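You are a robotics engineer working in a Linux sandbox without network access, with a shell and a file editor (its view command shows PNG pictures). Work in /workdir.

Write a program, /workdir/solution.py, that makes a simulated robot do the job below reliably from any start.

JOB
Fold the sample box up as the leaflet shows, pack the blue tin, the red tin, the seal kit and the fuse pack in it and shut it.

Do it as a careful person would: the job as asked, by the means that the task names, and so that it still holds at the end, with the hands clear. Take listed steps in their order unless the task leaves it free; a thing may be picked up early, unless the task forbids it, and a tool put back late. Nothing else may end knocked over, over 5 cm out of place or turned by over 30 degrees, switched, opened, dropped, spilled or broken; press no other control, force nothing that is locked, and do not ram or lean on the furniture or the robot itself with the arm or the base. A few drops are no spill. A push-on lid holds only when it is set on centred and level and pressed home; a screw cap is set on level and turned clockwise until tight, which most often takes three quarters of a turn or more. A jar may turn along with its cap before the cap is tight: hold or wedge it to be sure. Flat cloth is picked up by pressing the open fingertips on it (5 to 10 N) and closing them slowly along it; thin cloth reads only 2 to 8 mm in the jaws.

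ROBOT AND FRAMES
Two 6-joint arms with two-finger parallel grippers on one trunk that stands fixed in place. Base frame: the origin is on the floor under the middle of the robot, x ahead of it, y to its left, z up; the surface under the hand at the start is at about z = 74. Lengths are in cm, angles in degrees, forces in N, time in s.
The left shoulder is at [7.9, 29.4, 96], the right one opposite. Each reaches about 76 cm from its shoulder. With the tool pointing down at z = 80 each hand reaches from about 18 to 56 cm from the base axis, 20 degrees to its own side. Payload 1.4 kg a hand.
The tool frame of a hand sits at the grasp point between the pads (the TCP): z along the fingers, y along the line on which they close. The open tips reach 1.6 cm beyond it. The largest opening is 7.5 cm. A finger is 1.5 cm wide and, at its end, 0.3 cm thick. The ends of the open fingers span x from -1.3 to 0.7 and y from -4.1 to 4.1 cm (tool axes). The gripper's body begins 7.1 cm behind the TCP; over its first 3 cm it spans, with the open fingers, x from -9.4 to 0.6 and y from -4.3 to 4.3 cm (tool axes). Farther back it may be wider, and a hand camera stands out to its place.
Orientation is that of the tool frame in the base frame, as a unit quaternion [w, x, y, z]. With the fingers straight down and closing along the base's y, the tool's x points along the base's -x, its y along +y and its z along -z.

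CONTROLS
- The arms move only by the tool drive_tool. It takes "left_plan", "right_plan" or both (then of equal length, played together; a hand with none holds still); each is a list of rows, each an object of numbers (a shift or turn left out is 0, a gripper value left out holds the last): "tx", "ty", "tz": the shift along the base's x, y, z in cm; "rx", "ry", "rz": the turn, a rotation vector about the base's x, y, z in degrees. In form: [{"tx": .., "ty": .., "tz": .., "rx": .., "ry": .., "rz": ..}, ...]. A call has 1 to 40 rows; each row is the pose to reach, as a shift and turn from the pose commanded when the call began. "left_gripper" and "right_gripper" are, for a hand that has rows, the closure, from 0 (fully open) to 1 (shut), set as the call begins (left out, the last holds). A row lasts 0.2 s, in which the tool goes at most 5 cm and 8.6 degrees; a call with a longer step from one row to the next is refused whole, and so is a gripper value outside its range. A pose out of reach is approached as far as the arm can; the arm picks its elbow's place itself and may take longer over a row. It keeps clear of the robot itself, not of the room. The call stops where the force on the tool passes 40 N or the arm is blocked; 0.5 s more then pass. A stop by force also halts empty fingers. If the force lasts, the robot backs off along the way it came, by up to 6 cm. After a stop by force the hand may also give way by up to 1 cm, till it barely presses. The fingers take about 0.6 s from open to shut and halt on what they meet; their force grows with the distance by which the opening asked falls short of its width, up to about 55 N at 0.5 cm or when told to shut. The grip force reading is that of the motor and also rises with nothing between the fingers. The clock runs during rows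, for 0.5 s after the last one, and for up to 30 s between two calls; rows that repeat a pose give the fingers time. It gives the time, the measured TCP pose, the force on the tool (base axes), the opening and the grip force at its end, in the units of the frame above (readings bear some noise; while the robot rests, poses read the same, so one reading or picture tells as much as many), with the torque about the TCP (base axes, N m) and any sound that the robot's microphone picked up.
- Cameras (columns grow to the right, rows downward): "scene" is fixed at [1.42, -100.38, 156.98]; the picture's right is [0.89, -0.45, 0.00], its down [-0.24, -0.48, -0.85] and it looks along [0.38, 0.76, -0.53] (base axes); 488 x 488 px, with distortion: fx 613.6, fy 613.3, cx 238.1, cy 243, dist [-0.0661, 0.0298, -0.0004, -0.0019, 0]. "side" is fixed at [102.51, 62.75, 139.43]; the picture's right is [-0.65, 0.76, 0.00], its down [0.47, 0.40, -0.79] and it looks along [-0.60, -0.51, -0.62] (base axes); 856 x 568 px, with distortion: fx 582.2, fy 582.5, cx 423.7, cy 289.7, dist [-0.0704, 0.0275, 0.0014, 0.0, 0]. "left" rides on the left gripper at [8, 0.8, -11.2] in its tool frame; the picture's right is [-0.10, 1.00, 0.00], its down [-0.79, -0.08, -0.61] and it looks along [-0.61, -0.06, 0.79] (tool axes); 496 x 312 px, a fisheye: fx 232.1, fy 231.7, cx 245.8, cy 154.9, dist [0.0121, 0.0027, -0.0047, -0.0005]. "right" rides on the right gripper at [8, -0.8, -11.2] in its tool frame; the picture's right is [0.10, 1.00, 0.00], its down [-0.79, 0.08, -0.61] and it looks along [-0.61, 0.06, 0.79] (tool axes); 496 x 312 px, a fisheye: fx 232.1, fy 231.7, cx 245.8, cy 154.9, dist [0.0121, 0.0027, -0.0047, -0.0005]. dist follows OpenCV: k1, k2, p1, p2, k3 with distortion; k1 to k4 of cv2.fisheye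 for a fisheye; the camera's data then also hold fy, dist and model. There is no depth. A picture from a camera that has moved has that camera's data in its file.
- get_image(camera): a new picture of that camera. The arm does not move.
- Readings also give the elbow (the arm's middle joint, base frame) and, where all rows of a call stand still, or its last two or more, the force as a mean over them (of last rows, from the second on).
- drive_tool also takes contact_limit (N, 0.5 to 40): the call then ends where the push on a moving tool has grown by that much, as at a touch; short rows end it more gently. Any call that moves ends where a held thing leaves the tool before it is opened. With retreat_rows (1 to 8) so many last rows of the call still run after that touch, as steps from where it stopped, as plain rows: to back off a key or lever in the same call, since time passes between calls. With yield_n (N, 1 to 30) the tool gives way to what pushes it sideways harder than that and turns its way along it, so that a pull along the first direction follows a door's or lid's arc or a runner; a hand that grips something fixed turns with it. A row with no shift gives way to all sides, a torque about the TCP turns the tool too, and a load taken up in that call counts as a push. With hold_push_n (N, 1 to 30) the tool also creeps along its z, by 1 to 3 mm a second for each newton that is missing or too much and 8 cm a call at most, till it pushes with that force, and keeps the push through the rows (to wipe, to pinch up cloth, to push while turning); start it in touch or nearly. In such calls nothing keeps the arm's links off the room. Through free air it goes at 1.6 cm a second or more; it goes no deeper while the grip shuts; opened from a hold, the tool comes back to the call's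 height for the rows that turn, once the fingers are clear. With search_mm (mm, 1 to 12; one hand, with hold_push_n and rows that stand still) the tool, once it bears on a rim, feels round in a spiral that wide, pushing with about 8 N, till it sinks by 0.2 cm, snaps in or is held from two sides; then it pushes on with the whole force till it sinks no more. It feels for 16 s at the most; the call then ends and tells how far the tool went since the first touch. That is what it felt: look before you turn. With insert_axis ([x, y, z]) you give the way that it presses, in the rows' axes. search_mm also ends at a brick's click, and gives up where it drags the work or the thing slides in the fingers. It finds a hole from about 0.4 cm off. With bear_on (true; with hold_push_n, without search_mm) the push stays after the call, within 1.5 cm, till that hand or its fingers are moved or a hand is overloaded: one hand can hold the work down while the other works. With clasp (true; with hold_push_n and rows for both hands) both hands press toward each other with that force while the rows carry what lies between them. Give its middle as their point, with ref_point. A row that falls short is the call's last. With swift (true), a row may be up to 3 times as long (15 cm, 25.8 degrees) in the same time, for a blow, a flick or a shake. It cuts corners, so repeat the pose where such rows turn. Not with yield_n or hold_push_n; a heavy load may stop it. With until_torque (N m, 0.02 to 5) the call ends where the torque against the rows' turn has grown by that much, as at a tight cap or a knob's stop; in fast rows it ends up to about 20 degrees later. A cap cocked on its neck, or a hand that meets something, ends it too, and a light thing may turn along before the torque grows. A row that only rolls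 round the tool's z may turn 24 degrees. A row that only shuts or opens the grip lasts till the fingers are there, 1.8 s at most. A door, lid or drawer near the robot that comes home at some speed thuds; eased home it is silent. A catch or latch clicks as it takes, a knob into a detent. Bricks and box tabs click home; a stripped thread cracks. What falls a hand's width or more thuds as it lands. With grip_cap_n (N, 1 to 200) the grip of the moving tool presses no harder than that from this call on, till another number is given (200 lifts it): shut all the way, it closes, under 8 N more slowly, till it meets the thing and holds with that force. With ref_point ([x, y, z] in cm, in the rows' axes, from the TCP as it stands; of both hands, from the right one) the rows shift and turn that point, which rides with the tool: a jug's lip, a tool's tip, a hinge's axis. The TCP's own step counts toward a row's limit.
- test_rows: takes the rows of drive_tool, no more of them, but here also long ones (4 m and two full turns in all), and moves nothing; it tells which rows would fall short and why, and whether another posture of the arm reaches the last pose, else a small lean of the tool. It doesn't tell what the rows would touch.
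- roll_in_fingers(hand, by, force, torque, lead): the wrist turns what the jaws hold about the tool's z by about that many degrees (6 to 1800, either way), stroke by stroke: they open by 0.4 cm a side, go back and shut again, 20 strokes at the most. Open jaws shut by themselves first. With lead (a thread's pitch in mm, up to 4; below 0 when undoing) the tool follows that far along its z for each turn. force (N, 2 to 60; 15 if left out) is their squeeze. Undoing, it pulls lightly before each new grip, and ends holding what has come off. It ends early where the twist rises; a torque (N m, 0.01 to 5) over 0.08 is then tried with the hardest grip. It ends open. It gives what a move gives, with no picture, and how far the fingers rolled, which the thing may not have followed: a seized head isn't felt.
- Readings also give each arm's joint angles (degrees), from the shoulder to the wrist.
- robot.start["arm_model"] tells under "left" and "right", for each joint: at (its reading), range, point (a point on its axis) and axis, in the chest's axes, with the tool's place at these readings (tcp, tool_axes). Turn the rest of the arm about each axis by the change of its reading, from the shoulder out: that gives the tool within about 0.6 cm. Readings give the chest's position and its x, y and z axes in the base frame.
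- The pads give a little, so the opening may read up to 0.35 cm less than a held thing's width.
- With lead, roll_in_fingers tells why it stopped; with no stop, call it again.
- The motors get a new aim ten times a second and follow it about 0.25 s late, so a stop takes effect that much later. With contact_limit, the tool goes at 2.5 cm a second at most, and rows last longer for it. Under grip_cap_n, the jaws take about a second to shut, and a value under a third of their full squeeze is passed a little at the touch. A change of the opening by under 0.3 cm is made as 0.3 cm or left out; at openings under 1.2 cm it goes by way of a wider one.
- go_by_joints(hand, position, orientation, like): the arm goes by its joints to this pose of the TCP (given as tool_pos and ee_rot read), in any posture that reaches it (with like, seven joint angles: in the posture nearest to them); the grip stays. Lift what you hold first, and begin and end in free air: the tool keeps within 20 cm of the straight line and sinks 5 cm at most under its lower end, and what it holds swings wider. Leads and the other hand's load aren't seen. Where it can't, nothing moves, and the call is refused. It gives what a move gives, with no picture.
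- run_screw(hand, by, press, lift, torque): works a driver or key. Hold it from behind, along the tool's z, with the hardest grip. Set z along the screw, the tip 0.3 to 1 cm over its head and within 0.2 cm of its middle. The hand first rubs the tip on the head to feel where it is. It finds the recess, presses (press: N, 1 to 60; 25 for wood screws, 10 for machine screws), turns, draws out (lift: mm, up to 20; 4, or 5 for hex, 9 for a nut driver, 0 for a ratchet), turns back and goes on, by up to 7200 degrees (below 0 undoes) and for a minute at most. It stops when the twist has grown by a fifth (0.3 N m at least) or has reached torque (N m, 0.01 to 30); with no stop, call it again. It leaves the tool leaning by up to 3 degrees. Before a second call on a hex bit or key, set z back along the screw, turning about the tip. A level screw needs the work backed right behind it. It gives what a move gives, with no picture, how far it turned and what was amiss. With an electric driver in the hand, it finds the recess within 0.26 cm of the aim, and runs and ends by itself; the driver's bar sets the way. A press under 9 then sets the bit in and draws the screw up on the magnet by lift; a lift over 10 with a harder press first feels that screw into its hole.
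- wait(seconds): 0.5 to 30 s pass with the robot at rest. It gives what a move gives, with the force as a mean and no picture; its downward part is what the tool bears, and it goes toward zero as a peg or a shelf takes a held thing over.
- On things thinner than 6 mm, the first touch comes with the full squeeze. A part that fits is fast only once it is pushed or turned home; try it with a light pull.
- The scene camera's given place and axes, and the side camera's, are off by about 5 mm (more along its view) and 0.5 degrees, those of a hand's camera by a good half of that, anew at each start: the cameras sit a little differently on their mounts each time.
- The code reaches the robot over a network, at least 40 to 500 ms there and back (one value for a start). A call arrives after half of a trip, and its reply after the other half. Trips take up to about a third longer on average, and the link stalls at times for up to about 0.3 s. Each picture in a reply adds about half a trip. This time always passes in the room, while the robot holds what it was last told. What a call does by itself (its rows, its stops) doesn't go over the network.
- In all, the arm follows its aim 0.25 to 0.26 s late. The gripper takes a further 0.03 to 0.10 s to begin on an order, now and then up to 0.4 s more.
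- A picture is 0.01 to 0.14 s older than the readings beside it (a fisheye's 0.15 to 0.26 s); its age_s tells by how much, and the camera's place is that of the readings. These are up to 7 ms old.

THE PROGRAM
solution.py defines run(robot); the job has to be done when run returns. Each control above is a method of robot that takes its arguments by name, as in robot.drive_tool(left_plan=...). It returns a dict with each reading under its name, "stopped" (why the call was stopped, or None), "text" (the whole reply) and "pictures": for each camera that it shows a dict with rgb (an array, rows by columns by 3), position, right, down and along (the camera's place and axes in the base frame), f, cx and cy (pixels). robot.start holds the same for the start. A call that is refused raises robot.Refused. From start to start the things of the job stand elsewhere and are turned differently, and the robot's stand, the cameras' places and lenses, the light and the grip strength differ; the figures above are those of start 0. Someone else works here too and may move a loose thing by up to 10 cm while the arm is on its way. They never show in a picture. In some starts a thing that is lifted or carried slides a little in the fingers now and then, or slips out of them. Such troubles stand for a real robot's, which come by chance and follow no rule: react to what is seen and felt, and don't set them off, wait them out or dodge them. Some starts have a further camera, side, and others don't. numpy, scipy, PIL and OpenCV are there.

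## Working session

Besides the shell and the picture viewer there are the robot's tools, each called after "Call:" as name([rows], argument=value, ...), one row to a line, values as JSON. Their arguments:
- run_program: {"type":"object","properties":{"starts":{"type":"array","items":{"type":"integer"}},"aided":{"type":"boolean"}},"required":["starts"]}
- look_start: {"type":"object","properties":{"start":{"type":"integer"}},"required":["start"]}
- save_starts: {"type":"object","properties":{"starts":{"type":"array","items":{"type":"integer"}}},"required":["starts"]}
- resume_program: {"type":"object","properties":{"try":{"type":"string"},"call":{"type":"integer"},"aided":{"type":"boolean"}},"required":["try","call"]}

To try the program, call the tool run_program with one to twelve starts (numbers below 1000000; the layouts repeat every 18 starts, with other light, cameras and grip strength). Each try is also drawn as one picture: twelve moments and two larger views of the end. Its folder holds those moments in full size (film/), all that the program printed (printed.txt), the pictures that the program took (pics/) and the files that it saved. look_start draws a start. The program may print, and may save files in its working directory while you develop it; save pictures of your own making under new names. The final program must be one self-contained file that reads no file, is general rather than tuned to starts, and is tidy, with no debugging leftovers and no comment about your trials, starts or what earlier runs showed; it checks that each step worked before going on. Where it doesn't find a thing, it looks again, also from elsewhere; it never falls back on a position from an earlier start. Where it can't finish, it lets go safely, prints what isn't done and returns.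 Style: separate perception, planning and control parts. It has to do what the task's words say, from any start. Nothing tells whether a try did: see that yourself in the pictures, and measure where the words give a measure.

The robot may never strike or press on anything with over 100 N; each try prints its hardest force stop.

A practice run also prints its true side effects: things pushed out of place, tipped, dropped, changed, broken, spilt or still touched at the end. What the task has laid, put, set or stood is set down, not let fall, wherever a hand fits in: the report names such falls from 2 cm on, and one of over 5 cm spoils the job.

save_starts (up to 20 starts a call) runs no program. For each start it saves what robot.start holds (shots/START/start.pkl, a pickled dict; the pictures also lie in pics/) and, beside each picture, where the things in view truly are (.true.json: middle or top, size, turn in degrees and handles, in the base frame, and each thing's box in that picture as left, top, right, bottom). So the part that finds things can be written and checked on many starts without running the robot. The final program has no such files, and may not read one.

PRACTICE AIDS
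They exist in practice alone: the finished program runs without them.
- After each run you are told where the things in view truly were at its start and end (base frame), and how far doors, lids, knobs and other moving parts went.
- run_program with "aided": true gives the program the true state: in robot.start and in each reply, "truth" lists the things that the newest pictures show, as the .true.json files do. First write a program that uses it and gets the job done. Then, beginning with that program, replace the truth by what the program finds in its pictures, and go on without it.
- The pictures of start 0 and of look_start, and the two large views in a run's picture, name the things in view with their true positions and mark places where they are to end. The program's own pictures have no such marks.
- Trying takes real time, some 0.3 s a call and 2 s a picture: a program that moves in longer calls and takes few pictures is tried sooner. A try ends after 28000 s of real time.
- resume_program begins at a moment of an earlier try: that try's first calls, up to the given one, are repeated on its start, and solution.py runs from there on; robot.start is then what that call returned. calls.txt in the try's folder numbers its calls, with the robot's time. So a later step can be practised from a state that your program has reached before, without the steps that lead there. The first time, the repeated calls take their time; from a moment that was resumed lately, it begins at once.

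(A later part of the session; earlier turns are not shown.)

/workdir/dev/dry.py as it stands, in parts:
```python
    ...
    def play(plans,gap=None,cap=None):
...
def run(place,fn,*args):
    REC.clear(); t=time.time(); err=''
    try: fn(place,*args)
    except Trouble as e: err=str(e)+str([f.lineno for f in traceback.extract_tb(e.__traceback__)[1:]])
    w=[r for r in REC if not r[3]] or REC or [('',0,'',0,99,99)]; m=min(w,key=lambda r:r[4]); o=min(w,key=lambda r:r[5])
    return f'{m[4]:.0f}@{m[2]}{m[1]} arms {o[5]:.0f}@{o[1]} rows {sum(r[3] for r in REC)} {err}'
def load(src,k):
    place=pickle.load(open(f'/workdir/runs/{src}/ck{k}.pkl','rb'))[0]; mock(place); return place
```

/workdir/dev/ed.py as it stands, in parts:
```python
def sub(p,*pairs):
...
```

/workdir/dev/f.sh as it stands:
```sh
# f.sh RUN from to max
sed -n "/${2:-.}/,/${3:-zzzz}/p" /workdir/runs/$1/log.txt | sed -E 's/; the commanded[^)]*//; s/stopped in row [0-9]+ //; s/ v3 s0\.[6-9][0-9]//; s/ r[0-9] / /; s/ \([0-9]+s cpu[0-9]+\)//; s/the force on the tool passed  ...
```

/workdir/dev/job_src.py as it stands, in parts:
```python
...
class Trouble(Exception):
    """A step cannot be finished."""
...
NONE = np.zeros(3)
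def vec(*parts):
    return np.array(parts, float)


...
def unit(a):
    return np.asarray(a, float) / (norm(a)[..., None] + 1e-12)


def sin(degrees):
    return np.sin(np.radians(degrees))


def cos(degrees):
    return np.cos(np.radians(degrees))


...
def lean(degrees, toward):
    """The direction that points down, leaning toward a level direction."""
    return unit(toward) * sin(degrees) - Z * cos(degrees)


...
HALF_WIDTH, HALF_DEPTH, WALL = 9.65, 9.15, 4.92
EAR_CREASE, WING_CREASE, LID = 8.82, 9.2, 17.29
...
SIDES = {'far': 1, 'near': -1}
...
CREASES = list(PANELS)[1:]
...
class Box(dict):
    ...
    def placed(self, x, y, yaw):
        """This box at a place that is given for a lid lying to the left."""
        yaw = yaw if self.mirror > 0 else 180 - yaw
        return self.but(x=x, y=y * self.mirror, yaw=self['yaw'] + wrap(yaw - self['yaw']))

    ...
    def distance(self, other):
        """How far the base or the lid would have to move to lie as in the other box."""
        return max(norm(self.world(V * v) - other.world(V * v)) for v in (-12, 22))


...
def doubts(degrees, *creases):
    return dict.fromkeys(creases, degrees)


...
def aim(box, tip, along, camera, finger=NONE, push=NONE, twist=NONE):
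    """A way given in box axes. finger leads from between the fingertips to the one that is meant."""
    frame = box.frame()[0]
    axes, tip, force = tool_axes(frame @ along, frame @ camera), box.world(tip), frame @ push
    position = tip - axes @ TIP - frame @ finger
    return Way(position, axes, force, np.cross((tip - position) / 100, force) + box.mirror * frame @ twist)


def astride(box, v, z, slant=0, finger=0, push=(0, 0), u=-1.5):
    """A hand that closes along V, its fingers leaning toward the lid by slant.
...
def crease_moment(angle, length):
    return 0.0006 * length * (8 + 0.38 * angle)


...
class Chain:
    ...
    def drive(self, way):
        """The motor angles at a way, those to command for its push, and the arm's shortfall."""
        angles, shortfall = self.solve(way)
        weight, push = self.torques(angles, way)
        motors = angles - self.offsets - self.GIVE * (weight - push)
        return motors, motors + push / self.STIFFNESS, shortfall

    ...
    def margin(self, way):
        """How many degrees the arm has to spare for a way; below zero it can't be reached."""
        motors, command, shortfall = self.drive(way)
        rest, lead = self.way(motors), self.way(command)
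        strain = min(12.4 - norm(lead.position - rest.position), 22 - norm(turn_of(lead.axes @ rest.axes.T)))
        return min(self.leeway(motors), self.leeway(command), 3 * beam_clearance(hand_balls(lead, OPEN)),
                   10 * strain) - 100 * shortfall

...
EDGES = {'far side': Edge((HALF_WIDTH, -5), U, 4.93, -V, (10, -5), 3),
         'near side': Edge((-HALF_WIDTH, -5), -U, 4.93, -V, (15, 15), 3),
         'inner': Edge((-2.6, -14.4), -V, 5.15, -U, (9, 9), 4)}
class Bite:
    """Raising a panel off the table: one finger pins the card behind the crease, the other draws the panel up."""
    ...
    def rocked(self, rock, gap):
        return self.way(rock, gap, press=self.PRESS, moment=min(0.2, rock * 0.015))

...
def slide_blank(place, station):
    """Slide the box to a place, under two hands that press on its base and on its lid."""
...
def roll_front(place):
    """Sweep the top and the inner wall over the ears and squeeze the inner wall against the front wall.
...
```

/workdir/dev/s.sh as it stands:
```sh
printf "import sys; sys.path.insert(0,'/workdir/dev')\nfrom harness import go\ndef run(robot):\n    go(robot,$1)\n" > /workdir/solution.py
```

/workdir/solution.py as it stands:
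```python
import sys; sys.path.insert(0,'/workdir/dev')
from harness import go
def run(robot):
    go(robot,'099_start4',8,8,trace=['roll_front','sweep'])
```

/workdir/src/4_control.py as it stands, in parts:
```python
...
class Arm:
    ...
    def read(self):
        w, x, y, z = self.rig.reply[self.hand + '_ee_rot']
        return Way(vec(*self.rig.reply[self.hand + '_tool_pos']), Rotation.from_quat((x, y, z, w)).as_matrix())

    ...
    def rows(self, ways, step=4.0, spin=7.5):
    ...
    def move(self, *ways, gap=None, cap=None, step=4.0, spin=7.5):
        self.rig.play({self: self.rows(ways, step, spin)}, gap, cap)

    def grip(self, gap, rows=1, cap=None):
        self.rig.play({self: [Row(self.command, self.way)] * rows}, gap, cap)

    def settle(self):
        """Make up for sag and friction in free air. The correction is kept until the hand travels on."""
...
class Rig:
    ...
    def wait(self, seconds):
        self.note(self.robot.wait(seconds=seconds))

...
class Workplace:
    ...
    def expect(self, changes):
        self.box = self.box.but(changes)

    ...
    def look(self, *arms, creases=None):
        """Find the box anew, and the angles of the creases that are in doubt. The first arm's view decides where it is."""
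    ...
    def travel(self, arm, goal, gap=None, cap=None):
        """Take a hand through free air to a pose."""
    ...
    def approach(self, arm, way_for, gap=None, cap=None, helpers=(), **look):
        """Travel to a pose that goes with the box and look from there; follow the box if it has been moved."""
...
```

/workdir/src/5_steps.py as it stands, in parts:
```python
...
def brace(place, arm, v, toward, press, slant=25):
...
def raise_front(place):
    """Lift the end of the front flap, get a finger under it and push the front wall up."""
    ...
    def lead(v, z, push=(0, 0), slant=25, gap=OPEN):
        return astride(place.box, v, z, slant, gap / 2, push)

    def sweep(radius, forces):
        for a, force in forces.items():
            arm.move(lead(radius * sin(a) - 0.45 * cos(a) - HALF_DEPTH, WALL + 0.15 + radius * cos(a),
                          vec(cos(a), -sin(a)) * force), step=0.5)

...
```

```bash
cd /workdir; for s in 0 4 8; do sh dev/f.sh 099_start$s "== ck3" "== ck5" 60 130 | grep -v "anchor" | sed -E 's/ e\([^)]*\)//'; echo; done; grep "== ck3" runs/099_start*/log.txt | cut -c1-80
```

```text
== ck3 n90 t120 make room (46.0,0.4,6) 
 look 95 v1 s0.88 at(46.0,0.4,6)
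 look 109 at(43.5,-3.1,2) ns 0/0
 117 r [-11.7 -5.7 1.9] d[-0.9 -0.4 0.3] F[5 0 -25] g5.65 ns 37
 look 123 at(43.3,-3.1,2) ns 14/17
 131 r [-11.4 -5.9 2.4] d[-1.3 -0.7 0.5] F[8 2 -26] g4.81 ns 70
 look 137 at(43.3,-3.1,2) ns 35/38
 146 r [-8.4 -5.9 1.3] d[-0.5 -0.4 0.4] F[12 5 -27] g1.85 ns 137
 look 152 at(43.6,-3.0,2) ns 78/78 nfe -3/-0 nbe -1/-0
 TEXT 161 224.2 ['(right hand): FORCE 40 N 
 164 r [-7.4 -5.8 1.6] d[-0.4 0.1 0.3] F[16 5 -26] g3.32 ns 130
 look 170 at(45.1,-2.3,2) ns 79/79 nfe -3/-1 nbe -1/-1
 180 r [-6.7 -5.9 1.5] d[-0.9 -0.5 0.3] F[5 1 -24] g3.17 ns 142
 look 186 at(45.3,-2.3,2) ns 84/84 nfe -4/-3 nbe -3/-3
== ck4 n186 t256 raise the near side (45.3,-2.3,2) ns 84 nfe -3 nbe -3
 look 216 at(35.2,-3.7,-4) fs -1/0
 224 r [10.6 -5.4 1.2] d[0.6 0.1 0.1] F[-4 1 -23] g6.09 fs 24 ns 84
 look 231 at(35.4,-3.8,-4) fs 8/8
 239 r [10.5 -5.1 1.7] d[0.9 0.6 0.2] F[-6 1 -24] g5.33 fs 42 ns 84
 look 245 at(35.3,-3.7,-4) fs 19/20
 253 r [10 -5.3 1.9] d[0.7 0.2 0.3] F[-3 1 -23] g4.92 fs 64 ns 84
 look 259 at(35.3,-3.5,-4) fs 36/34
 268 r [7.2 -5.3 1.2] d[0.2 0.1 0.3] F[-1 1 -27] g2.04 fs 125 ns 84
 look 275 at(35.2,-3.3,-4) fs 74/72 ffe -1/0 fbe -0/0
 284 r [5 -5.2 1.6] d[0.1 0.2 0.3] F[-1 2 -26] g3.12 fs 141 ns 84
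 look 290 at(35.1,-3.2,-4) fs 84/83 ffe -0/1 fbe 0/1
 299 r [5.2 -5.3 1.6] d[0.4 0.2 0.3] F[-2 1 -24] g2.89 fs 140 ns 84
 look 305 at(34.9,-3.1,-5) fs 85/83 ffe -0/1 fbe 0/1
== ck5 n305 t432 raise the far side (34.9,-3.1,-5) fs 83 ffe 1 fbe 1 ns 84 nfe -3 nbe -3

== ck3 n110 t151 make room (40.9,2.1,169) 
 look 128 at(41.2,3.8,177) ns -0/0
 136 l [-11 -5.4 2 ] d[-0.4 -0.3 0.3] F[6 0 -26] g6.19 ns 39
 look 142 at(41.1,3.8,177) ns 12/18
 TEXT 149 213.7 ['(left hand): LEFT
 152 l [-11.9 -5.9 2.4] d[-1.2 -0.7 0.6] F[-1 0 -24] g4.51 ns 32
 look 158 at(42.0,3.6,177) ns 27/30
 165 l [-10.8 -5.8 2.5] d[-1.9 -0.6 0.8] F[2 -1 -23] g4.22 ns 84
 look 171 at(42.7,3.5,176) ns 44/46
 TEXT 179 255.6 ['(left hand): LEFT
 182 l [-8.4 -5.8 1.5] d[-1.1 -0.5 0.6] F[6 1 -25] g2.14 ns 127
 look 188 at(43.1,3.4,176) ns 73/73 nfe -2/0 nbe -1/0
 198 l [-6.2 -5.8 1.7] d[-0.8 -0.5 0.4] F[6 0 -25] g3.36 ns 142
 look 205 v1 s0.63 at(43.1,3.4,176)
 look 210 v1 s0.72 at(40.7,3.7,-180)
 look 218 at(40.7,3.7,-180) ns 83/83 nfe -3/1 nbe -0/1
 228 l [-6.2 -5.8 1.8] d[-1 -0.7 0.5] F[3 0 -24] g2.76 ns 146
 look 234 at(40.7,3.7,-180) ns 87/87 nfe -11/-10 nbe -11/-10
== ck4 n234 t339 raise the near side (40.7,3.7,-180) ns 87 nfe -10 nbe -10
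 look 253 at(35.4,3.9,-177) fs -0/0
 261 l [10.7 -5 1.3] d[0.4 0.2 0.2] F[-6 0 -24] g6.24 fs 24 ns 86
 look 268 at(35.5,4.0,-177) fs 8/9
 276 l [10.1 -5.1 2.2] d[0.3 0.2 0.4] F[-3 1 -26] g5.71 fs 54 ns 86
 look 282 at(35.8,3.9,-177) fs 29/28
 289 l [9 -5.5 2 ] d[0.2 -0.2 0.4] F[-1 1 -25] g4.75 fs 86 ns 86
 look 295 at(35.7,3.8,-177) fs 51/48
 304 l [6.6 -5.5 1.4] d[-0 -0.3 0.4] F[-1 0 -27] g2.59 fs 134 ns 86
 look 310 at(35.7,3.7,-177) fs 79/78 ffe -1/0 fbe 1/0
 TEXT 318 470.5 ['(left hand): LEFT
 321 l [6.6 -5.2 1.8] d[0.2 -0.1 0.4] F[-1 3 -27] g3.26 fs 126 ns 86
 look 327 at(34.7,3.4,-175) fs 81/80 ffe -2/-1 fbe -0/-1
 TEXT 335 495.4 ['(left hand): LEFT
 338 l [6.9 -5.1 1.7] d[0.5 0.1 0.5] F[-2 1 -24] g2.93 fs 126 ns 86
 look 344 at(33.4,3.1,-173) fs 83/82 ffe -6/-5 fbe -5/-5
== ck5 n344 t507 raise the far side (33.4,3.1,-173) fs 82 ffe -5 fbe -5 ns 86 nfe -10 nbe -10

== ck3 n77 t131 make room (36.0,-8.8,-2) 
 look 82 v1 s0.84 at(36.0,-8.8,-2)
 look 97 at(40.7,-4.2,0) ns -0/0
 105 r [-10.3 -5.5 1.7] d[-0.5 -0.2 0.3] F[6 2 -25] g4.98 
 look 111 at(40.5,-4.2,0) ns -0/0
 119 r [-11.1 -5.6 1.9] d[-1 -0.4 0.3] F[5 1 -25] g5.58 ns 36
 look 125 at(40.5,-4.3,0) ns 13/15
 133 r [-11.4 -5.7 2.3] d[-1.1 -0.4 0.6] F[4 0 -25] g4.46 ns 28
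 look 139 at(41.4,-4.1,1) ns 25/28
 146 r [-10.3 -5.8 2.6] d[-1.5 -0.5 0.9] F[6 1 -24] g4.79 ns 79
 look 152 at(41.9,-4.1,1) ns 42/44
 160 r [-7.5 -5.8 1.6] d[-0.8 -0.4 0.6] F[2 0 -25] g2.15 ns 136
 look 166 at(41.9,-4.1,1) ns 79/79 nfe -4/-1 nbe -2/-1
 175 r [-5.9 -5.8 1.9] d[-0.9 -0.4 0.5] F[6 2 -25] g3.23 ns 142
 look 181 at(41.9,-4.1,1) ns 84/84 nfe -5/-3 nbe -3/-3
 TEXT 189 345.6 ['(right hand): LEFT
 REFUSED 189 go_by_joints it found no way there; nothing moved
 192 r [-6.4 -5.6 1.7] d[-1.2 -0.3 0.4] F[7 0 -29] g2.74 ns 142
 look 199 at(42.5,-4.1,2) ns 85/85 nfe -3/-4 nbe -4/-4
== ck4 n199 t360 raise the near side (42.5,-4.1,2) ns 85 nfe -4 nbe -4
 look 229 at(34.4,-3.8,-4) fs -0/0
 237 r [11.2 -5.4 1.3] d[0.6 0.1 0.2] F[-6 -1 -23] g6.17 fs 25 ns 84
 look 244 at(34.5,-3.8,-4) fs 8/9
 252 r [11.2 -5.1 1.8] d[0.9 0.4 0.3] F[-5 1 -24] g5.31 fs 44 ns 84
 look 258 at(34.1,-3.5,-5) fs 20/21
 266 r [10.2 -5.7 2.1] d[0.6 -0.1 0.3] F[-6 2 -24] g4.92 fs 72 ns 84
 look 272 at(34.2,-3.3,-5) fs 41/40
 280 r [7.3 -5.4 1.3] d[0 -0.1 0.3] F[-1 1 -25] g2.18 fs 134 ns 84
 look 286 at(34.2,-3.2,-5) fs 80/78 ffe -2/-0 fbe -1/-0
 TEXT 294 545.2 ['(right hand): LEFT
 297 r [6.7 -5.3 1.7] d[0.3 -0.1 0.4] F[-2 1 -26] g3.27 fs 129 ns 84
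 look 303 at(33.3,-3.0,-6) fs 82/80 ffe -2/-0 fbe -0/-0
 312 r [5.5 -5.5 1.6] d[0.2 -0.1 0.4] F[-2 1 -25] g2.90 fs 145 ns 84
 look 318 at(33.2,-2.9,-7) fs 87/86 ffe -10/-9 fbe -8/-9
== ck5 n318 t584 raise the far side (33.2,-2.9,-7) fs 86 ffe -9 fbe -9 ns 84 nfe -4 nbe -4

runs/099_start0/log.txt:== ck3 n90 t120 (32s cpu1) make room (46.0,0.4,6) 
runs/099_start12/log.txt:== ck3 n76 t111 (20s cpu0) make room (45.6,-13.4,23) 
runs/099_start4/log.txt:== ck3 n110 t151 (48s cpu2) make room (40.9,2.1,169) 
runs/099_start8/log.txt:== ck3 n77 t131 (20s cpu0) make room (36.0,-8.8,-2) 
```

```bash
cd /workdir; cat dev/dry.py | head -50; cat > /tmp/a.py <<'E'
import sys; sys.path.insert(0,'/workdir/dev')
import os; os.chdir('/tmp')
from dry import *
place=load('099_start0',3)
arm=place.front
for side in ('near','far'):
  for x in (32,34.5,36,38,40.8,43):
    box=place.box.placed(x,-4,-3)
    p=Bite(box,EDGES[side+' side'],60)
    out=[]
    for r,g in ((-2,7.5),(20,5),(30,4),(40,3),(40,1.7),(46,1.7)):
        w=p.rocked(r,g); m,c,s=arm.chain.drive(w)
        out.append('%5.1f'%arm.chain.margin(w))
    print(side,x,*out,'q',arm.chain.drive(p.rocked(40,2))[1].round(0))
E
python3 /tmp/a.py
```

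```text
import sys,time; sys.path.insert(0,'/workdir/dev')
import harness
from harness import *
REC=[]
def mock(place):
    def play(plans,gap=None,cap=None):
        rig=place.rig; rig.reply=dict(rig.reply); st=traceback.extract_stack()
        f=[x for x in st if x.filename=='job_src.py' and x.name not in('move','grip','play','both','travel','approach')][-1]; tr=any(x.name=='travel' for x in st)
        for arm,rows in plans.items():
            other=[a for a in place.arms if a is not arm][0].balls()
            g=arm.gap if gap is None else gap
            for r in rows:
                b=arm.chain.balls(arm.chain.solve(r.command)[0],g)
                REC.append((f.name,f.lineno,arm.hand[0],tr,arm.chain.margin(r.way),(norm(b[:,None,:3]-other[:,:3])-b[:,3:]-other[:,3]).min()))
            arm.command,arm.way=rows[-1]; w=arm.chain.way(arm.chain.drive(arm.way)[0]); q=Rotation.from_matrix(w.axes).as_quat()
            rig.reply[arm.hand+'_tool_pos']=list(w.position); rig.reply[arm.hand+'_ee_rot']=[q[3],*q[:3]]
            if gap is not None: rig.reply[arm.hand+'_finger_gap']=gap if gap>0 else {'roll_front':.9,'take_tray':.9,'click_home':.9}.get(f.name,.21)
        if f.name=='click_home' and gap==0: rig.clicks=2
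    place.rig.play=play; place.rig.wait=lambda s:0; place.look=lambda *a,**k:0
    for a in place.arms: a.allows=lambda r:True
def run(place,fn,*args):
    REC.clear(); t=time.time(); err=''
    try: fn(place,*args)
    except Trouble as e: err=str(e)+str([f.lineno for f in traceback.extract_tb(e.__traceback__)[1:]])
    w=[r for r in REC if not r[3]] or REC or [('',0,'',0,99,99)]; m=min(w,key=lambda r:r[4]); o=min(w,key=lambda r:r[5])
    return f'{m[4]:.0f}@{m[2]}{m[1]} arms {o[5]:.0f}@{o[1]} rows {sum(r[3] for r in REC)} {err}'
def load(src,k):
    place=pickle.load(open(f'/workdir/runs/{src}/ck{k}.pkl','rb'))[0]; mock(place); return place
near 32  -9.6  16.4  28.7  32.3  26.8  -4.9 q [ 33.  55.  96.  37.  63. -60.]
near 34.5  -2.8  23.9  36.2  27.1  26.7  -2.5 q [ 31.  59.  88.  41.  63. -62.]
near 36   1.3  28.4  38.0  23.8  23.4  -0.7 q [ 30.  62.  82.  44.  63. -64.]
near 38   6.8  34.3  34.2  19.2  18.7   2.0 q [ 28.  66.  75.  49.  64. -65.]
near 40.8  14.5  42.6  28.5  12.0  11.1  -0.6 q [ 27.  73.  62.  56.  64. -67.]
near 43  20.6  39.4  23.6   4.9   3.5 -26.0 q [ 25.  80.  49.  63.  64. -68.]
far 32  39.7  25.5  17.1  10.6   6.5  -0.7 q [ 54.  44. 127.   2. 106. -32.]
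far 34.5  35.4  31.4  18.5  -0.1  -4.1 -11.2 q [ 51.  46. 123.   4. 106. -35.]
far 36  32.5  26.9  13.5  -6.7 -10.7 -17.8 q [ 49.  48. 121.   5. 105. -37.]
far 38  27.9  20.8   6.8 -15.6 -19.7 -27.1 q [ 47.  50. 118.   6. 104. -40.]
far 40.8  18.6  12.2  -2.8 -28.1 -32.3 -40.3 q [ 44.  53. 113.   8. 104. -43.]
far 43 -79.2   5.3 -10.4 -37.8 -42.1 -50.8 q [ 42.  56. 109.  11. 103. -45.]
```

```bash
cd /workdir; cat > /tmp/e.py <<'E'
import sys; sys.path.insert(0,'/workdir/dev'); from ed import sub
sub(5,"def fold_ear(place, arm, side, end):",'''def press_sides(place, peak=160, extra=4, near=-1):
    """Push both sides over toward each other till they lie nearly flat, so that they spring back to upright."""
    hands = {place.front: (near, -1), place.back: (-near, 1)}

    def way(box, arm, u, z, push=NONE):
        side, end = hands[arm]
        return aim(box, vec(side * u, 3.5 * end, z), lean(30, -V * end), V * end, push=push * (side, 1, 1))

    def arc(arm, angle, share=1, radius=3.8):
        force = share * (crease_moment(angle, 2 * EAR_CREASE) * 100 / radius + extra * (angle > 145))
        return way(place.box, arm, HALF_WIDTH + radius * cos(angle) + 0.45 * sin(angle),
                   0.15 + radius * sin(angle) - 0.15 * cos(angle), vec(-sin(angle), 0, cos(angle)) * force)

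    def both(ways_for, step):
        place.rig.play({arm: arm.rows(ways_for(arm), step) for arm in hands})

    place.travel(place.back, way(place.box, place.back, 13, 9), 0, 15)
    place.approach(place.front, lambda box: way(box, place.front, 13, 9), 0, 15, helpers=[place.back])
    both(lambda arm: [way(place.box, arm, 13, 9), way(place.box, arm, 13, 3.95)], 2)
    for arm in hands:
        arm.settle()
    both(lambda arm: [way(place.box, arm, 11, 3.95)], 1)
    for angle in (90, 105, 120, 135, 145, peak):
        both(lambda arm: [arc(arm, angle)], 0.6)
    place.rig.wait(4)
    both(lambda arm: [arc(arm, 135, 0.6), arc(arm, 110, 0.3), arc(arm, 90, 0), way(place.box, arm, 12, 4.5), way(place.box, arm, 13, 9)], 1)
    place.expect({side + ' side': 90 for side in SIDES})
    place.look(*hands, creases={**doubts(10, 'far side', 'near side'), **doubts(20, *[name for name in CREASES if 'ear' in name.split()])})


def fold_ear(place, arm, side, end):''')
E
python3 /tmp/e.py; cat > /tmp/a.py <<'E'
import sys; sys.path.insert(0,'/workdir/dev')
import os; os.chdir('/tmp')
from dry import *
for src in ('099_start0','099_start4'):
 for near in (-1,1):
  for x in (34.5,36,38):
    place=load(src,5); place.box=place.box.placed(x,-4,-5)
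    for a in place.arms: a.settle=lambda:0
    print(src,near,x,run(place,press_sides,160,4,near))
E
python3 /tmp/a.py
```

```text
099_start0 -1 34.5 -85@l1628 arms -0@1628 rows 46 
099_start0 -1 36 -86@l1628 arms -0@1628 rows 48 
099_start0 -1 38 -89@l1628 arms -0@1628 rows 55 
099_start0 1 34.5 -74@r1628 arms -0@1630 rows 27 
099_start0 1 36 -76@r1628 arms -0@1630 rows 26 
099_start0 1 38 -79@r1628 arms -1@1630 rows 30 
099_start4 -1 34.5 -84@r1628 arms -0@1628 rows 45 
099_start4 -1 36 -86@r1628 arms -0@1628 rows 48 
099_start4 -1 38 -88@r1628 arms -0@1628 rows 53 
099_start4 1 34.5 -73@l1628 arms -0@1630 rows 28 
099_start4 1 36 -75@l1628 arms -0@1630 rows 27 
099_start4 1 38 -78@l1628 arms -0@1630 rows 27 
```

```bash
cd /workdir; cat > /tmp/a.py <<'E'
import sys; sys.path.insert(0,'/workdir/dev')
import os; os.chdir('/tmp')
from dry import *
place=load('099_start0',5)
def way(box,side,end,u,z,lu,lv,push=NONE,v=0):
    return aim(box,vec(side*u,v*end,z),unit(vec(-side*np.tan(np.radians(lu)),-end*np.tan(np.radians(lv)),-1)),V*end,push=push*(side,1,1))
def arc(box,side,end,a,lu,lv,r=3.8):
    f=crease_moment(a,17.6)*100/r+4*(a>145)
    return way(box,side,end,9.65+r*cos(a)+.45*sin(a),.15+r*sin(a)-.15*cos(a),lu,lv,vec(-sin(a),0,cos(a))*f)
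for x in (34.5,37,39):
  box=place.box.placed(x,-4,-3)
  for side in (-1,1):
    for arm,end in ((place.front,-1),(place.back,1)):
      print(x,'near' if side<0 else 'far ',arm.hand[0],end='')
      for lu in (0,12,24):
        print(' |',lu,':',*['%3.0f'%max(-99,arm.chain.margin(w)) for w in [way(box,side,end,12.5,4,lu,5)]+[arc(box,side,end,a,lu,5) for a in (90,120,140,160)]],end='')
      print()
E
python3 /tmp/a.py
```

```text
34.5 near r | 0 :  -4  18  25  25  21 | 12 : -10   6  12  14  11 | 24 : -18  -7  -0   2   2
34.5 near l | 0 :  -3  19  26  26  22 | 12 :  -9   8  15  16  12 | 24 : -17  -4   2   4   4
34.5 far  r | 0 :  28  18 -16  -4  14 | 12 : -99  -7   3  12  24 | 24 : -99 -99 -99 -83  -4
34.5 far  l | 0 : -99 -61 -10  -2   7 | 12 : -99 -99 -99 -99 -99 | 24 : -99 -99 -99 -99 -99
37 near r | 0 :   3  26  33  33  29 | 12 :  -3  14  20  22  18 | 24 : -11   2   8   9   9
37 near l | 0 :   4  28  34  34  30 | 12 :  -2  16  22  24  19 | 24 : -10   4  10  12  10
37 far  r | 0 :  20  12 -20  -9   7 | 12 : -99 -99  -8   4  16 | 24 : -99 -99 -99 -99 -99
37 far  l | 0 : -99 -99 -88  -5   4 | 12 : -99 -99 -99 -99 -99 | 24 : -99 -99 -99 -99 -99
39 near r | 0 :  10  33  39  40  35 | 12 :   4  20  26  28  24 | 24 :  -5   8  14  16  15
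39 near l | 0 :  10  34  41  40  36 | 12 :   4  22  29  30  25 | 24 :  -4  10  16  18  16
39 far  r | 0 : -54   5 -22 -13   2 | 12 : -99 -99 -99 -40   7 | 24 : -99 -99 -99 -99 -99
39 far  l | 0 : -99 -99 -99 -99 -53 | 12 : -99 -99 -99 -99 -99 | 24 : -99 -99 -99 -99 -99
```

```bash
cd /workdir; cat > /tmp/e.py <<'E'
import sys; sys.path.insert(0,'/workdir/dev'); from ed import sub
sub(5,("    def sweep(radius, forces):","    arm.move(lead(-8.4, 1.1, (0, -3), 0, 1)"),'''    def sweep(radius, pushes):
        for a, push in pushes.items():
            arm.move(lead(radius * sin(a) - 0.45 * cos(a) - HALF_DEPTH, WALL + 0.15 + radius * cos(a), push), step=0.5)

    if place.box['front'] < 30:
        raise_front(place)
    brace(place, place.back, 4.5, -V, 20, 33)
    if place.box['top'] + place.box['inner'] < 65:
        place.travel(arm, lead(-18, 8), OPEN)
        arm.move(lead(-13, 6), lead(-10, 6.7, (3, 0)), step=1.5)
        sweep(1.6, {0: (4, 0), 15: (5.5, -2), 30: (6.5, -5), 45: (7, -10), 60: (5.5, -13), 70: (3.5, -14)})
        arm.move(lead(-9, 6.9), lead(-10, 9.2), step=0.7)
        sweep(4.1, {25: (0, 0), 50: (0, -2), 75: (-1, -6), 95: (-2, -9)})
    else:
        place.travel(arm, lead(-12, 8, slant=50, gap=5.6), 5.6)
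        arm.move(lead(-5.9, 7.5, (4, 0), 50, 5.6), lead(-5, 5.5, (3, -4), 30, 5.6), step=1)
    for v, z, push, slant, gap in ((-5.3, 3.6, (-3, -10), 14, 5.8), (-5.5, 2.6, (-3, -9), 6, 4.8), (-5.7, 1.1, (-2, -7), 0, 4.3)):
        arm.move(lead(v, z, push, slant, gap), gap=gap, step=0.6, spin=4)
    arm.move(lead(-8.4, 1.1, (0, -3), 0, 1)''')
E
cat dev/ed.py; python3 /tmp/e.py; grep -n "lead(-8.4" src/5_steps.py;  sh dev/s.sh "'099_start4',8,9,trace=['roll_front','sweep']"
```

```text
def sub(p,*pairs):
    p='/workdir/src/'+{1:'1_model',2:'2_perception',3:'3_planning',4:'4_control',5:'5_steps'}[p]+'.py'
    s=open(p).read()
    for a,b in zip(pairs[::2],pairs[1::2]):
        if isinstance(a,tuple):
            i=s.index(a[0]); j=s.index(a[1],i) if a[1] else len(s); s=s[:i]+b+s[j:]
        else:
            assert a in s,a
            s=s.replace(a,b)
    open(p,'w').write(s)
481:    arm.move(lead(-8.4, 1.1, (0, -3), 0, 1)    arm.move(lead(-8.4, 1.1, (0, -3), 0, 1), gap=0, cap=30, step=0.5, spin=3)
```

```bash
cd /workdir; sed -i '481s/.*/    arm.move(lead(-8.4, 1.1, (0, -3), 0, 1), gap=0, cap=30, step=0.5, spin=3)/' src/5_steps.py; python3 -c "
import glob
compile(''.join(open(p).read() for p in sorted(glob.glob('src/*.py'))),'x','exec')"; cat >> dev/ed.py <<'E'
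    import glob
    compile(''.join(open(q).read() for q in sorted(glob.glob('/workdir/src/*.py'))),'x','exec')
E
```

```text
(no output)
```

Call:
resume_program(try="099_start4", call=526, aided=true)

```text
start 4: the program ran to its end; ended at 842 s after 31 calls; force stops 0; side effects: none; picture: runs/101_start4/film.png
truly, at the start (base frame, cm): sample box middle [40.9, 2.1, 74.1], turned 169.0 degrees; blue tin middle [56.0, -26.7, 74.9], turned 159.0 degrees; sample box inside top [40.8, 2.0, 74.3], turned 169.0 degrees; red tin middle [28.3, -38.5, 74.9], turned 125.0 degrees; seal kit middle [50.0, 26.9, 74.9], turned 166.0 degrees; fuse pack middle [29.4, 35.8, 74.9], turned 44.0 degrees; sample box right lid wing middle [25.5, -18.3, 74.1], turned to 0.0 degrees (shut 90.0, open 0.0); sample box lid middle [36.5, -20.2, 74.1], turned to 0.0 degrees (shut 90.0, open 0.0); sample box right front ear middle [31.2, 16.0, 74.1], turned to -0.0 degrees (shut 90.0, open 0.0); sample box right back ear middle [26.8, -6.9, 74.1], turned to 0.0 degrees (shut 90.0, open 0.0); sample box back wall middle [38.6, -9.3, 74.1], turned to -0.0 degrees (shut 90.0, open 0.0); sample box right side middle [29.0, 4.5, 74.1], turned to 0.0 degrees (shut 90.0, open 0.0); sample box lid flap middle [34.4, -30.6, 74.1], turned to 0.0 degrees (shut 90.0, open 0.0); sample box front wall middle [43.1, 13.6, 74.1], turned to -0.0 degrees (shut 90.0, open 0.0); sample box wall top middle [43.6, 16.3, 74.1], turned to -0.0 degrees (shut 90.0, open 0.0); sample box inner wall middle [44.2, 19.0, 74.1], turned to 0.0 degrees (shut 90.0, open 0.0)
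truly, at the end (base frame, cm): sample box middle [35.3, 5.0, 74.2], turned -173.0 degrees; blue tin middle [51.6, -37.6, 74.9], turned 147.0 degrees; sample box inside top [35.3, 4.8, 74.3], turned -173.0 degrees; red tin middle [28.3, -38.5, 74.9], turned 125.0 degrees; seal kit middle [50.0, 26.9, 74.9], turned 166.0 degrees; fuse pack middle [29.4, 35.8, 74.9], turned 44.0 degrees; sample box wall top middle [34.2, 13.8, 79.1], turned to 79.6 degrees (shut 90.0, open 0.0); sample box inner wall middle [34.3, 13.4, 76.8], turned to 99.5 degrees (shut 90.0, open 0.0); sample box front wall middle [34.2, 14.1, 76.6], turned to 89.5 degrees (shut 90.0, open 0.0); sample box right front ear middle [27.5, 12.9, 76.7], turned to 89.6 degrees (shut 90.0, open 0.0); sample box left front ear middle [41.0, 14.5, 76.7], turned to 89.6 degrees (shut 90.0, open 0.0); sample box right back ear middle [29.4, -5.0, 76.6], turned to 82.4 degrees (shut 90.0, open 0.0); sample box left back ear middle [43.3, -3.4, 76.7], turned to 82.0 degrees (shut 90.0, open 0.0); sample box back wall middle [36.6, -6.6, 74.2], turned to 0.0 degrees (shut 90.0, open 0.0); sample box right side middle [25.6, 3.8, 76.6], turned to 89.0 degrees (shut 90.0, open 0.0); sample box left side middle [44.9, 6.1, 76.6], turned to 88.7 degrees (shut 90.0, open 0.0)
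truly, parts that move: sample box right lid wing turns from 90 (shut) to 0 (open) degrees: 0 at the start, 0 to 0 on the way, 0 at the end; sample box lid turns from 90 (shut) to 0 (open) degrees: 0 at the start, 0 to 0 on the way, 0 at the end; sample box right front ear turns from 90 (shut) to 0 (open) degrees: -0 at the start, -0 to 133.3 on the way, 89.6 at the end; sample box right back ear turns from 90 (shut) to 0 (open) degrees: 0 at the start, 0 to 82.5 on the way, 82.4 at the end; sample box back wall turns from 90 (shut) to 0 (open) degrees: -0 at the start, -0 to -0 on the way, 0 at the end; sample box right side turns from 90 (shut) to 0 (open) degrees: 0 at the start, 0 to 89.9 on the way, 89 at the end; sample box lid flap turns from 90 (shut) to 0 (open) degrees: 0 at the start, 0 to 0 on the way, 0 at the end; sample box front wall turns from 90 (shut) to 0 (open) degrees: -0 at the start, -0 to 94.4 on the way, 89.5 at the end
```

```bash
cd /workdir; sh dev/f.sh 101_start4 . zzz 40 150
```

```text
 529 l [-1.6 -13 5.1] d[-0.1 0.3 0 ] F[-3 3 1] g7.49 f87 t4 i10 ffe 89 nfe 89 fs 79
 530 l [-1.6 -12.5 5.2] d[-0.1 0.4 0.2] F[-1 2 0] g7.49 f90 t5 i10 ffe 91 nfe 90 fs 79
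 531 l [-1.6 -12.2 5.2] d[-0.1 0.3 0.1] F[3 5 -2] g7.49 f91 t9 i12 ffe 95 nfe 98 fs 79
 532 l [-1.6 -11.8 5.1] d[-0.1 0.3 0.2] F[4 6 -4] g7.49 f93 t14 i16 ffe 105 nfe 118 fs 79
 533 l [-1.6 -11.3 4.8] d[-0.1 0.3 0.2] F[4 6 -11] g7.49 f94 t20 i20 ffe 115 nfe 133 fs 79
 534 l [-1.6 -10.9 4.4] d[-0.1 0.4 0.1] F[1 2 -11] g7.49 f94 t39 i20 ffe 112 nfe 128 fs 78
 535 l [-1.6 -10.7 4.1] d[-0 0.4 0 ] F[4 4 -13] g7.49 f94 t50 i20 ffe 111 nfe 124 fs 78
 536 l [-1.8 -13.4 7.4] d[-0.2 -0 -0.2] F[1 -1 1] g7.49 f72 t26 i11 ffe 85 nfe 86 fs 78
 537 l [-1.8 -11.5 7.2] d[-0.2 -0.4 0 ] F[5 2 -2] g7.49 f82 t28 i11 ffe 88 nfe 88 fs 78
 538 l [-1.8 -9.9 6.2] d[-0.2 -0.3 0.1] F[-3 1 -2] g7.49 f88 t38 i15 ffe 92 nfe 91 fs 78
 539 l [-1.7 -8.9 4.7] d[-0.1 -0.3 0.1] F[1 0 -9] g7.49 f90 t50 i26 ffe 97 nfe 97 fs 82
 540 l [-1.7 -9.3 2.3] d[-0.1 -1 -0.8] F[-2 -2 -2] g7.49 f86 t80 i40 ffe 89 nfe 89 fs 88
 541 l [-1.7 -9.6 2 ] d[-0.2 -1.6 -0.9] F[-1 -2 -4] g6.07 f88 t87 i58 ffe 89 nfe 90 fs 89
 542 l [-1.8 -9.4 1.4] d[-0.2 -1.6 -0.9] F[5 1 -6] g4.85 f89 t96 i61 ffe 90 nfe 90 fs 90
 543 l [-1.8 -8.8 0.4] d[-0.3 -1 -0.7] F[2 1 -2] g4.37 f89 t96 i60 ffe 90 nfe 90 fs 90
 544 l [-1.7 -8.3 0.4] d[-0.1 0.4 -0.7] F[-3 -3 0] g2.40 f89 t91 i70 ffe 90 nfe 90 fs 89
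 545 l [-1.8 -8.9 0.5] d[-0.3 -0.2 -0.6] F[3 3 0] g1.01 f90 t69 i109 ffe 90 nfe 90 fs 88
 546 l [-1.8 -9 0.5] d[-0.2 -0.3 -0.6] F[1 0 0] g0.84 f90 t71 i109 ffe 90 nfe 90 fs 88
== ck9 n546 t819 roll the front wall over (35.3,4.9,-173) f90 t71 i109 fs 88 ffe 90 fbe 82 ns 89 nfe 90 nbe 82
 TEXT 553 836.5 ['heard: click, click']
== ck10 n557 t842 lock the tabs (35.3,5.0,-173) f90 t80 i100 fs 89 ffe 90 fbe 82 ns 89 nfe 90 nbe 82
```

```bash
cd /workdir; cat > /tmp/e.py <<'E'
import sys; sys.path.insert(0,'/workdir/dev'); from ed import sub
sub(5,("def press_sides(","def fold_ear("),'',
("def raise_front(place):","def roll_front("),'''def raise_front(place):
    """Lift the box by its near side to get a finger under the front flap, and push the front wall up."""
    arm, holder = place.front, place.back

    def holding(box, z, push=NONE):
        return aim(box, vec(-HALF_WIDTH - 2.5 * cos(box['near side']), 3, z), -Z, V, push=push)

    def under(v, z, push=(0, 0)):
        return astride(place.box, v, z, 45, -3.7, push, u=-4)

    def arc(angle, radius):
        return under(-HALF_DEPTH - radius * cos(angle) - 0.25 * sin(angle), 0.15 + radius * sin(angle) - 0.25 * cos(angle),
                     vec(sin(angle), cos(angle) / 2) * 22 / radius)

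    if place.box.distance(place.box.placed(*FOR_FRONT)) > 2.5:
        slide_blank(place, FOR_FRONT)
    place.travel(arm, under(-23, 9), 7.4)
    place.approach(holder, lambda box: holding(box, 8), 4.5, helpers=[arm])
    holder.move(holding(place.box, 7), holding(place.box, 2), step=2)
    holder.grip(0, rows=3, cap=50)
    if not 0.08 < holder.gap < 0.7:
        raise Trouble('the near side is not between the fingers')
    holder.move(holding(place.box, 4.4))
    arm.move(under(-23, 4), under(-21.5, 0.5), under(-17.8, 0.5), step=2)
    holder.move(holding(place.box, 2, vec(0, -3, -12)), step=1.5)
    arm.move(arc(15, 8.7), arc(30, 8.3), step=1)
    arm.move(arc(50, 6.5), arc(70, 4.6), arc(88, 4.4), step=1.5)
    place.rig.wait(3)
    arm.move(arc(60, 4.4), under(-17, 3), under(-19, 8), under(-19, 8))
    holder.move(holding(place.box, 2), gap=3)
    holder.move(holding(place.box, 8))
    place.expect({'front': 50})
    place.look(holder, arm, creases=doubts(14, 'front'))
    if place.box['front'] < 35:
        raise Trouble('the front wall does not stay up')


''',
"((-5.3, 3.6, (-3, -10), 14, 5.8), (-5.5, 2.6, (-3, -9), 6, 4.8), (-5.7, 1.1, (-2, -7), 0, 4.3))",
"((-5.3, 3.6, (-2.5, -9), 14, 5.8), (-5.5, 2.6, (-2, -7), 6, 4.8), (-5.7, 1.4, (-1, -5), 0, 4.3))",
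"lead(-8.4, 1.1, (0, -3), 0, 1)","lead(-8.4, 1.4, (0, -3), 0, 1)",
"""        x = max(FOR_NEAR_SIDE[0], place.edge + 16.3) if place.edge < 26.4 else place.edge + 13
        station = (x, *FOR_NEAR_SIDE[1:])
""","""        overhanging = place.edge + 16.3 > FOR_NEAR_SIDE[0]
        station = (place.edge + 13, *FOR_NEAR_SIDE[1:]) if overhanging else FOR_NEAR_SIDE
""",
"(86, 86, 85, 83, 81, 79)[min(folds, 5)]","84 - min(folds, 6)",
"plan.rocked(rock, 3))), 16)","plan.rocked(rock, 3), margin=3 if edge.outward @ U > 0 else 9)), 16)")
E
python3 /tmp/e.py; sh dev/s.sh "'099_start0',7,9,trace=['raise_front','roll_front','sweep']"
```

```text
(no output)
```

Call:
resume_program(try="099_start0", call=388, aided=true)

```text
start 0: the program ran to its end; ended at 571 s after 18 calls; force stops 1, the hardest at 40 N; side effects: sample box inner is still touched; sample box left side is still touched; picture: runs/102_start0/film.png
truly, at the start (base frame, cm): sample box middle [46.0, 0.4, 74.1], turned 6.0 degrees; blue tin middle [54.4, -24.9, 74.9], turned -44.0 degrees; sample box inside top [46.0, 0.5, 74.3], turned 6.0 degrees; red tin middle [54.4, -38.9, 74.9], turned 2.0 degrees; seal kit middle [34.7, 40.5, 74.9], turned 44.0 degrees; fuse pack middle [63.2, 46.7, 74.9], turned -28.0 degrees; sample box left front ear middle [35.1, -12.5, 74.1], turned to -0.0 degrees (shut 90.0, open 0.0); sample box left lid wing middle [32.7, 22.2, 74.1], turned to 0.0 degrees (shut 90.0, open 0.0); sample box left side middle [34.0, -0.8, 74.1], turned to 0.0 degrees (shut 90.0, open 0.0); sample box left back ear middle [32.8, 10.7, 74.1], turned to 0.0 degrees (shut 90.0, open 0.0); sample box lid middle [43.8, 23.0, 74.1], turned to 0.0 degrees (shut 90.0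, open 0.0); sample box back wall middle [44.9, 11.9, 74.1], turned to -0.0 degrees (shut 90.0, open 0.0); sample box front wall middle [47.2, -11.2, 74.1], turned to -0.0 degrees (shut 90.0, open 0.0); sample box wall top middle [47.4, -14.0, 74.1], turned to -0.0 degrees (shut 90.0, open 0.0); sample box lid flap middle [42.7, 33.6, 74.1], turned to 0.0 degrees (shut 90.0, open 0.0); sample box inner wall middle [47.7, -16.7, 74.1], turned to 0.0 degrees (shut 90.0, open 0.0)
truly, at the end (base frame, cm): sample box middle [34.0, -2.5, 74.2], turned -2.0 degrees; blue tin middle [52.6, -29.0, 74.9], turned -49.0 degrees; sample box inside top [34.1, -2.3, 74.3], turned -2.0 degrees; red tin middle [54.4, -38.9, 74.9], turned 2.0 degrees; seal kit middle [34.2, 44.3, 74.9], turned 50.0 degrees; fuse pack middle [63.2, 46.7, 74.9], turned -28.0 degrees; sample box left side middle [24.4, -2.1, 76.6], turned to 90.2 degrees (shut 90.0, open 0.0); sample box inner wall middle [33.4, -18.3, 78.4], turned to 6.6 degrees (shut 90.0, open 0.0); sample box wall top middle [33.5, -16.3, 76.6], turned to 10.4 degrees (shut 90.0, open 0.0); sample box left back ear middle [27.5, 6.9, 76.6], turned to 82.8 degrees (shut 90.0, open 0.0); sample box front wall middle [33.6, -13.9, 75.3], turned to 26.7 degrees (shut 90.0, open 0.0); sample box left front ear middle [26.9, -11.3, 76.6], turned to 85.0 degrees (shut 90.0, open 0.0); sample box right front ear middle [40.7, -12.0, 77.0], turned to 81.3 degrees (shut 90.0, open 0.0); sample box back wall middle [34.5, 9.1, 74.2], turned to 0.0 degrees (shut 90.0, open 0.0); sample box right back ear middle [41.7, 6.5, 76.9], turned to 80.2 degrees (shut 90.0, open 0.0); sample box right side middle [44.0, -2.9, 76.6], turned to 83.4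 degrees (shut 90.0, open 0.0)
truly, parts that move: sample box left front ear turns from 90 (shut) to 0 (open) degrees: -0 at the start, -17 to 160.7 on the way, 85 at the end; sample box left lid wing turns from 90 (shut) to 0 (open) degrees: 0 at the start, 0 to 0.1 on the way, 0.1 at the end; sample box left side turns from 90 (shut) to 0 (open) degrees: 0 at the start, 0 to 142.3 on the way, 90.2 at the end; sample box left back ear turns from 90 (shut) to 0 (open) degrees: 0 at the start, -17 to 159.8 on the way, 82.8 at the end; sample box lid turns from 90 (shut) to 0 (open) degrees: 0 at the start, -0.2 to 2.1 on the way, 0 at the end; sample box back wall turns from 90 (shut) to 0 (open) degrees: -0 at the start, -2.6 to 0.2 on the way, 0 at the end; sample box front wall turns from 90 (shut) to 0 (open) degrees: -0 at the start, -1.4 to 27.6 on the way, 26.7 at the end; sample box wall top turns from 90 (shut) to 0 (open) degrees: -0 at the start, -0.1 to 12.4 on the way, 10.4 at the end
FAIL raise the front wall
```

```bash
cd /workdir; sh dev/f.sh 102_start0 . zzz 60 150
```

```text
 395 l [-9.9 2.8 2.1] d[0.2 0.1 0.1] F[1 -2 -2] g4.53 
 396 l [-10.1 2.8 2 ] d[0.3 0.1 0 ] F[-1 2 -2] g0.21 
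 397 l [-10 3 2.8] d[0.1 0.4 -0.8] F[-2 3 3] g0.21 
 398 r [-4.3 -16.5 3.5] d[0.1 -0.4 -0.2] F[-4 4 3] g7.38 f2
 399 l [-10.2 3 2.1] d[-0.4 0.6 0.1] F[2 -7 -13] g0.21 f4 t3 i2
 400 r [-4.5 -15.2 6.3] d[-0 -0.5 -0.4] F[1 5 3] g7.40 f15 t12 i11
 TEXT 401 569.7 ['right SHORT: row 3 (row 3: the arm would meet the other arm; short by 1.0 cm and 0.0 degrees)']
 anchor 402 right 0.8s [0.1 -0.3 -0.3] 
 402 r [-4.3 -13.5 6.6] d[0.1 -0.4 -0.4] F[0 1 -2] g7.39 f27 t10 i7
FAIL 7 raise the front wall n 402 Trouble(' (out of reach)') (34.0,-2.5,-2) f27 t10 i7 fs 83 ffe 81 fbe 80 ns 90 nfe 85 nbe 83
['raise_front:1676', 'move:1106', 'g:87', 'play:1168']
```

```bash
cd /workdir; cat > /tmp/e.py <<'E'
import sys; sys.path.insert(0,'/workdir/dev'); from ed import sub
sub(5,"cos(box['near side']), 3, z)","cos(box['near side']), 6, z)","45, -3.7, push, u=-4)","45, -3.7, push)","holding(place.box, 4.4)","holding(place.box, 4.8)")
E
python3 /tmp/e.py; cat > /tmp/a.py <<'E'
import sys; sys.path.insert(0,'/workdir/dev')
import os; os.chdir('/tmp')
from dry import *
for src in ('099_start0','099_start4'):
  for x in (33.5,35.6,37.5):
    place=load(src,7); place.box=place.box.placed(x,-4,-5)
    print(src,x,run(place,raise_front))
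E
python3 /tmp/a.py
```

```text
099_start0 33.5 2@l1674 arms 1@1676 rows 39 
099_start0 35.6 8@l1674 arms 1@1676 rows 28 
099_start0 37.5 13@l1674 arms 1@1676 rows 38 
099_start4 33.5 1@r1674 arms 1@1676 rows 38 
099_start4 35.6 7@r1674 arms 1@1676 rows 37 
099_start4 37.5 13@r1674 arms 1@1676 rows 27 
```

Call:
resume_program(try="099_start0", call=388, aided=true)

```text
start 0: the program ran to its end; ended at 758 s after 103 calls; force stops 0; side effects: none; picture: runs/103_start0/film.png
truly, at the start (base frame, cm): sample box middle [46.0, 0.4, 74.1], turned 6.0 degrees; blue tin middle [54.4, -24.9, 74.9], turned -44.0 degrees; sample box inside top [46.0, 0.5, 74.3], turned 6.0 degrees; red tin middle [54.4, -38.9, 74.9], turned 2.0 degrees; seal kit middle [34.7, 40.5, 74.9], turned 44.0 degrees; fuse pack middle [63.2, 46.7, 74.9], turned -28.0 degrees; sample box left front ear middle [35.1, -12.5, 74.1], turned to -0.0 degrees (shut 90.0, open 0.0); sample box left lid wing middle [32.7, 22.2, 74.1], turned to 0.0 degrees (shut 90.0, open 0.0); sample box left side middle [34.0, -0.8, 74.1], turned to 0.0 degrees (shut 90.0, open 0.0); sample box left back ear middle [32.8, 10.7, 74.1], turned to 0.0 degrees (shut 90.0, open 0.0); sample box lid middle [43.8, 23.0, 74.1], turned to 0.0 degrees (shut 90.0, open 0.0); sample box back wall middle [44.9, 11.9, 74.1], turned to -0.0 degrees (shut 90.0, open 0.0); sample box front wall middle [47.2, -11.2, 74.1], turned to -0.0 degrees (shut 90.0, open 0.0); sample box wall top middle [47.4, -14.0, 74.1], turned to -0.0 degrees (shut 90.0, open 0.0); sample box lid flap middle [42.7, 33.6, 74.1], turned to 0.0 degrees (shut 90.0, open 0.0); sample box inner wall middle [47.7, -16.7, 74.1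], turned to 0.0 degrees (shut 90.0, open 0.0)
truly, at the end (base frame, cm): sample box middle [34.4, -3.1, 74.2], turned -1.0 degrees; blue tin middle [52.6, -29.0, 74.9], turned -49.0 degrees; sample box inside top [34.4, -2.9, 74.3], turned -1.0 degrees; red tin middle [54.4, -38.9, 74.9], turned 2.0 degrees; seal kit middle [34.2, 44.3, 74.9], turned 50.0 degrees; fuse pack middle [63.2, 46.7, 74.9], turned -28.0 degrees; sample box inner wall middle [34.2, -13.0, 79.5], turned to 70.7 degrees (shut 90.0, open 0.0); sample box wall top middle [34.2, -15.3, 78.4], turned to 38.1 degrees (shut 90.0, open 0.0); sample box front wall middle [34.2, -13.8, 76.1], turned to 52.2 degrees (shut 90.0, open 0.0); sample box left front ear middle [27.2, -12.2, 76.9], turned to 83.0 degrees (shut 90.0, open 0.0); sample box left back ear middle [27.4, 6.2, 76.9], turned to 82.6 degrees (shut 90.0, open 0.0); sample box right front ear middle [41.3, -12.4, 76.9], turned to 82.4 degrees (shut 90.0, open 0.0); sample box right back ear middle [41.8, 6.0, 76.9], turned to 80.1 degrees (shut 90.0, open 0.0); sample box back wall middle [34.6, 8.5, 74.2], turned to 0.1 degrees (shut 90.0, open 0.0); sample box left side middle [24.5, -2.9, 76.6], turned to 84.3 degrees (shut 90.0, open 0.0); sample box right side middle [44.3, -3.3, 76.6], turned to 83.5 degrees (shut 90.0, open 0.0)
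truly, parts that move: sample box left front ear turns from 90 (shut) to 0 (open) degrees: -0 at the start, -0 to 90 on the way, 83 at the end; sample box left lid wing turns from 90 (shut) to 0 (open) degrees: 0 at the start, 0 to 0.1 on the way, 0.1 at the end; sample box left side turns from 90 (shut) to 0 (open) degrees: 0 at the start, 0 to 92 on the way, 84.3 at the end; sample box left back ear turns from 90 (shut) to 0 (open) degrees: 0 at the start, 0 to 82.8 on the way, 82.6 at the end; sample box lid turns from 90 (shut) to 0 (open) degrees: 0 at the start, 0 to 0 on the way, 0 at the end; sample box back wall turns from 90 (shut) to 0 (open) degrees: -0 at the start, -0.6 to 0.1 on the way, 0.1 at the end; sample box front wall turns from 90 (shut) to 0 (open) degrees: -0 at the start, -0.3 to 90.6 on the way, 52.2 at the end; sample box wall top turns from 90 (shut) to 0 (open) degrees: -0 at the start, -0 to 68.1 on the way, 38.1 at the end
FAIL lock the tabs
```

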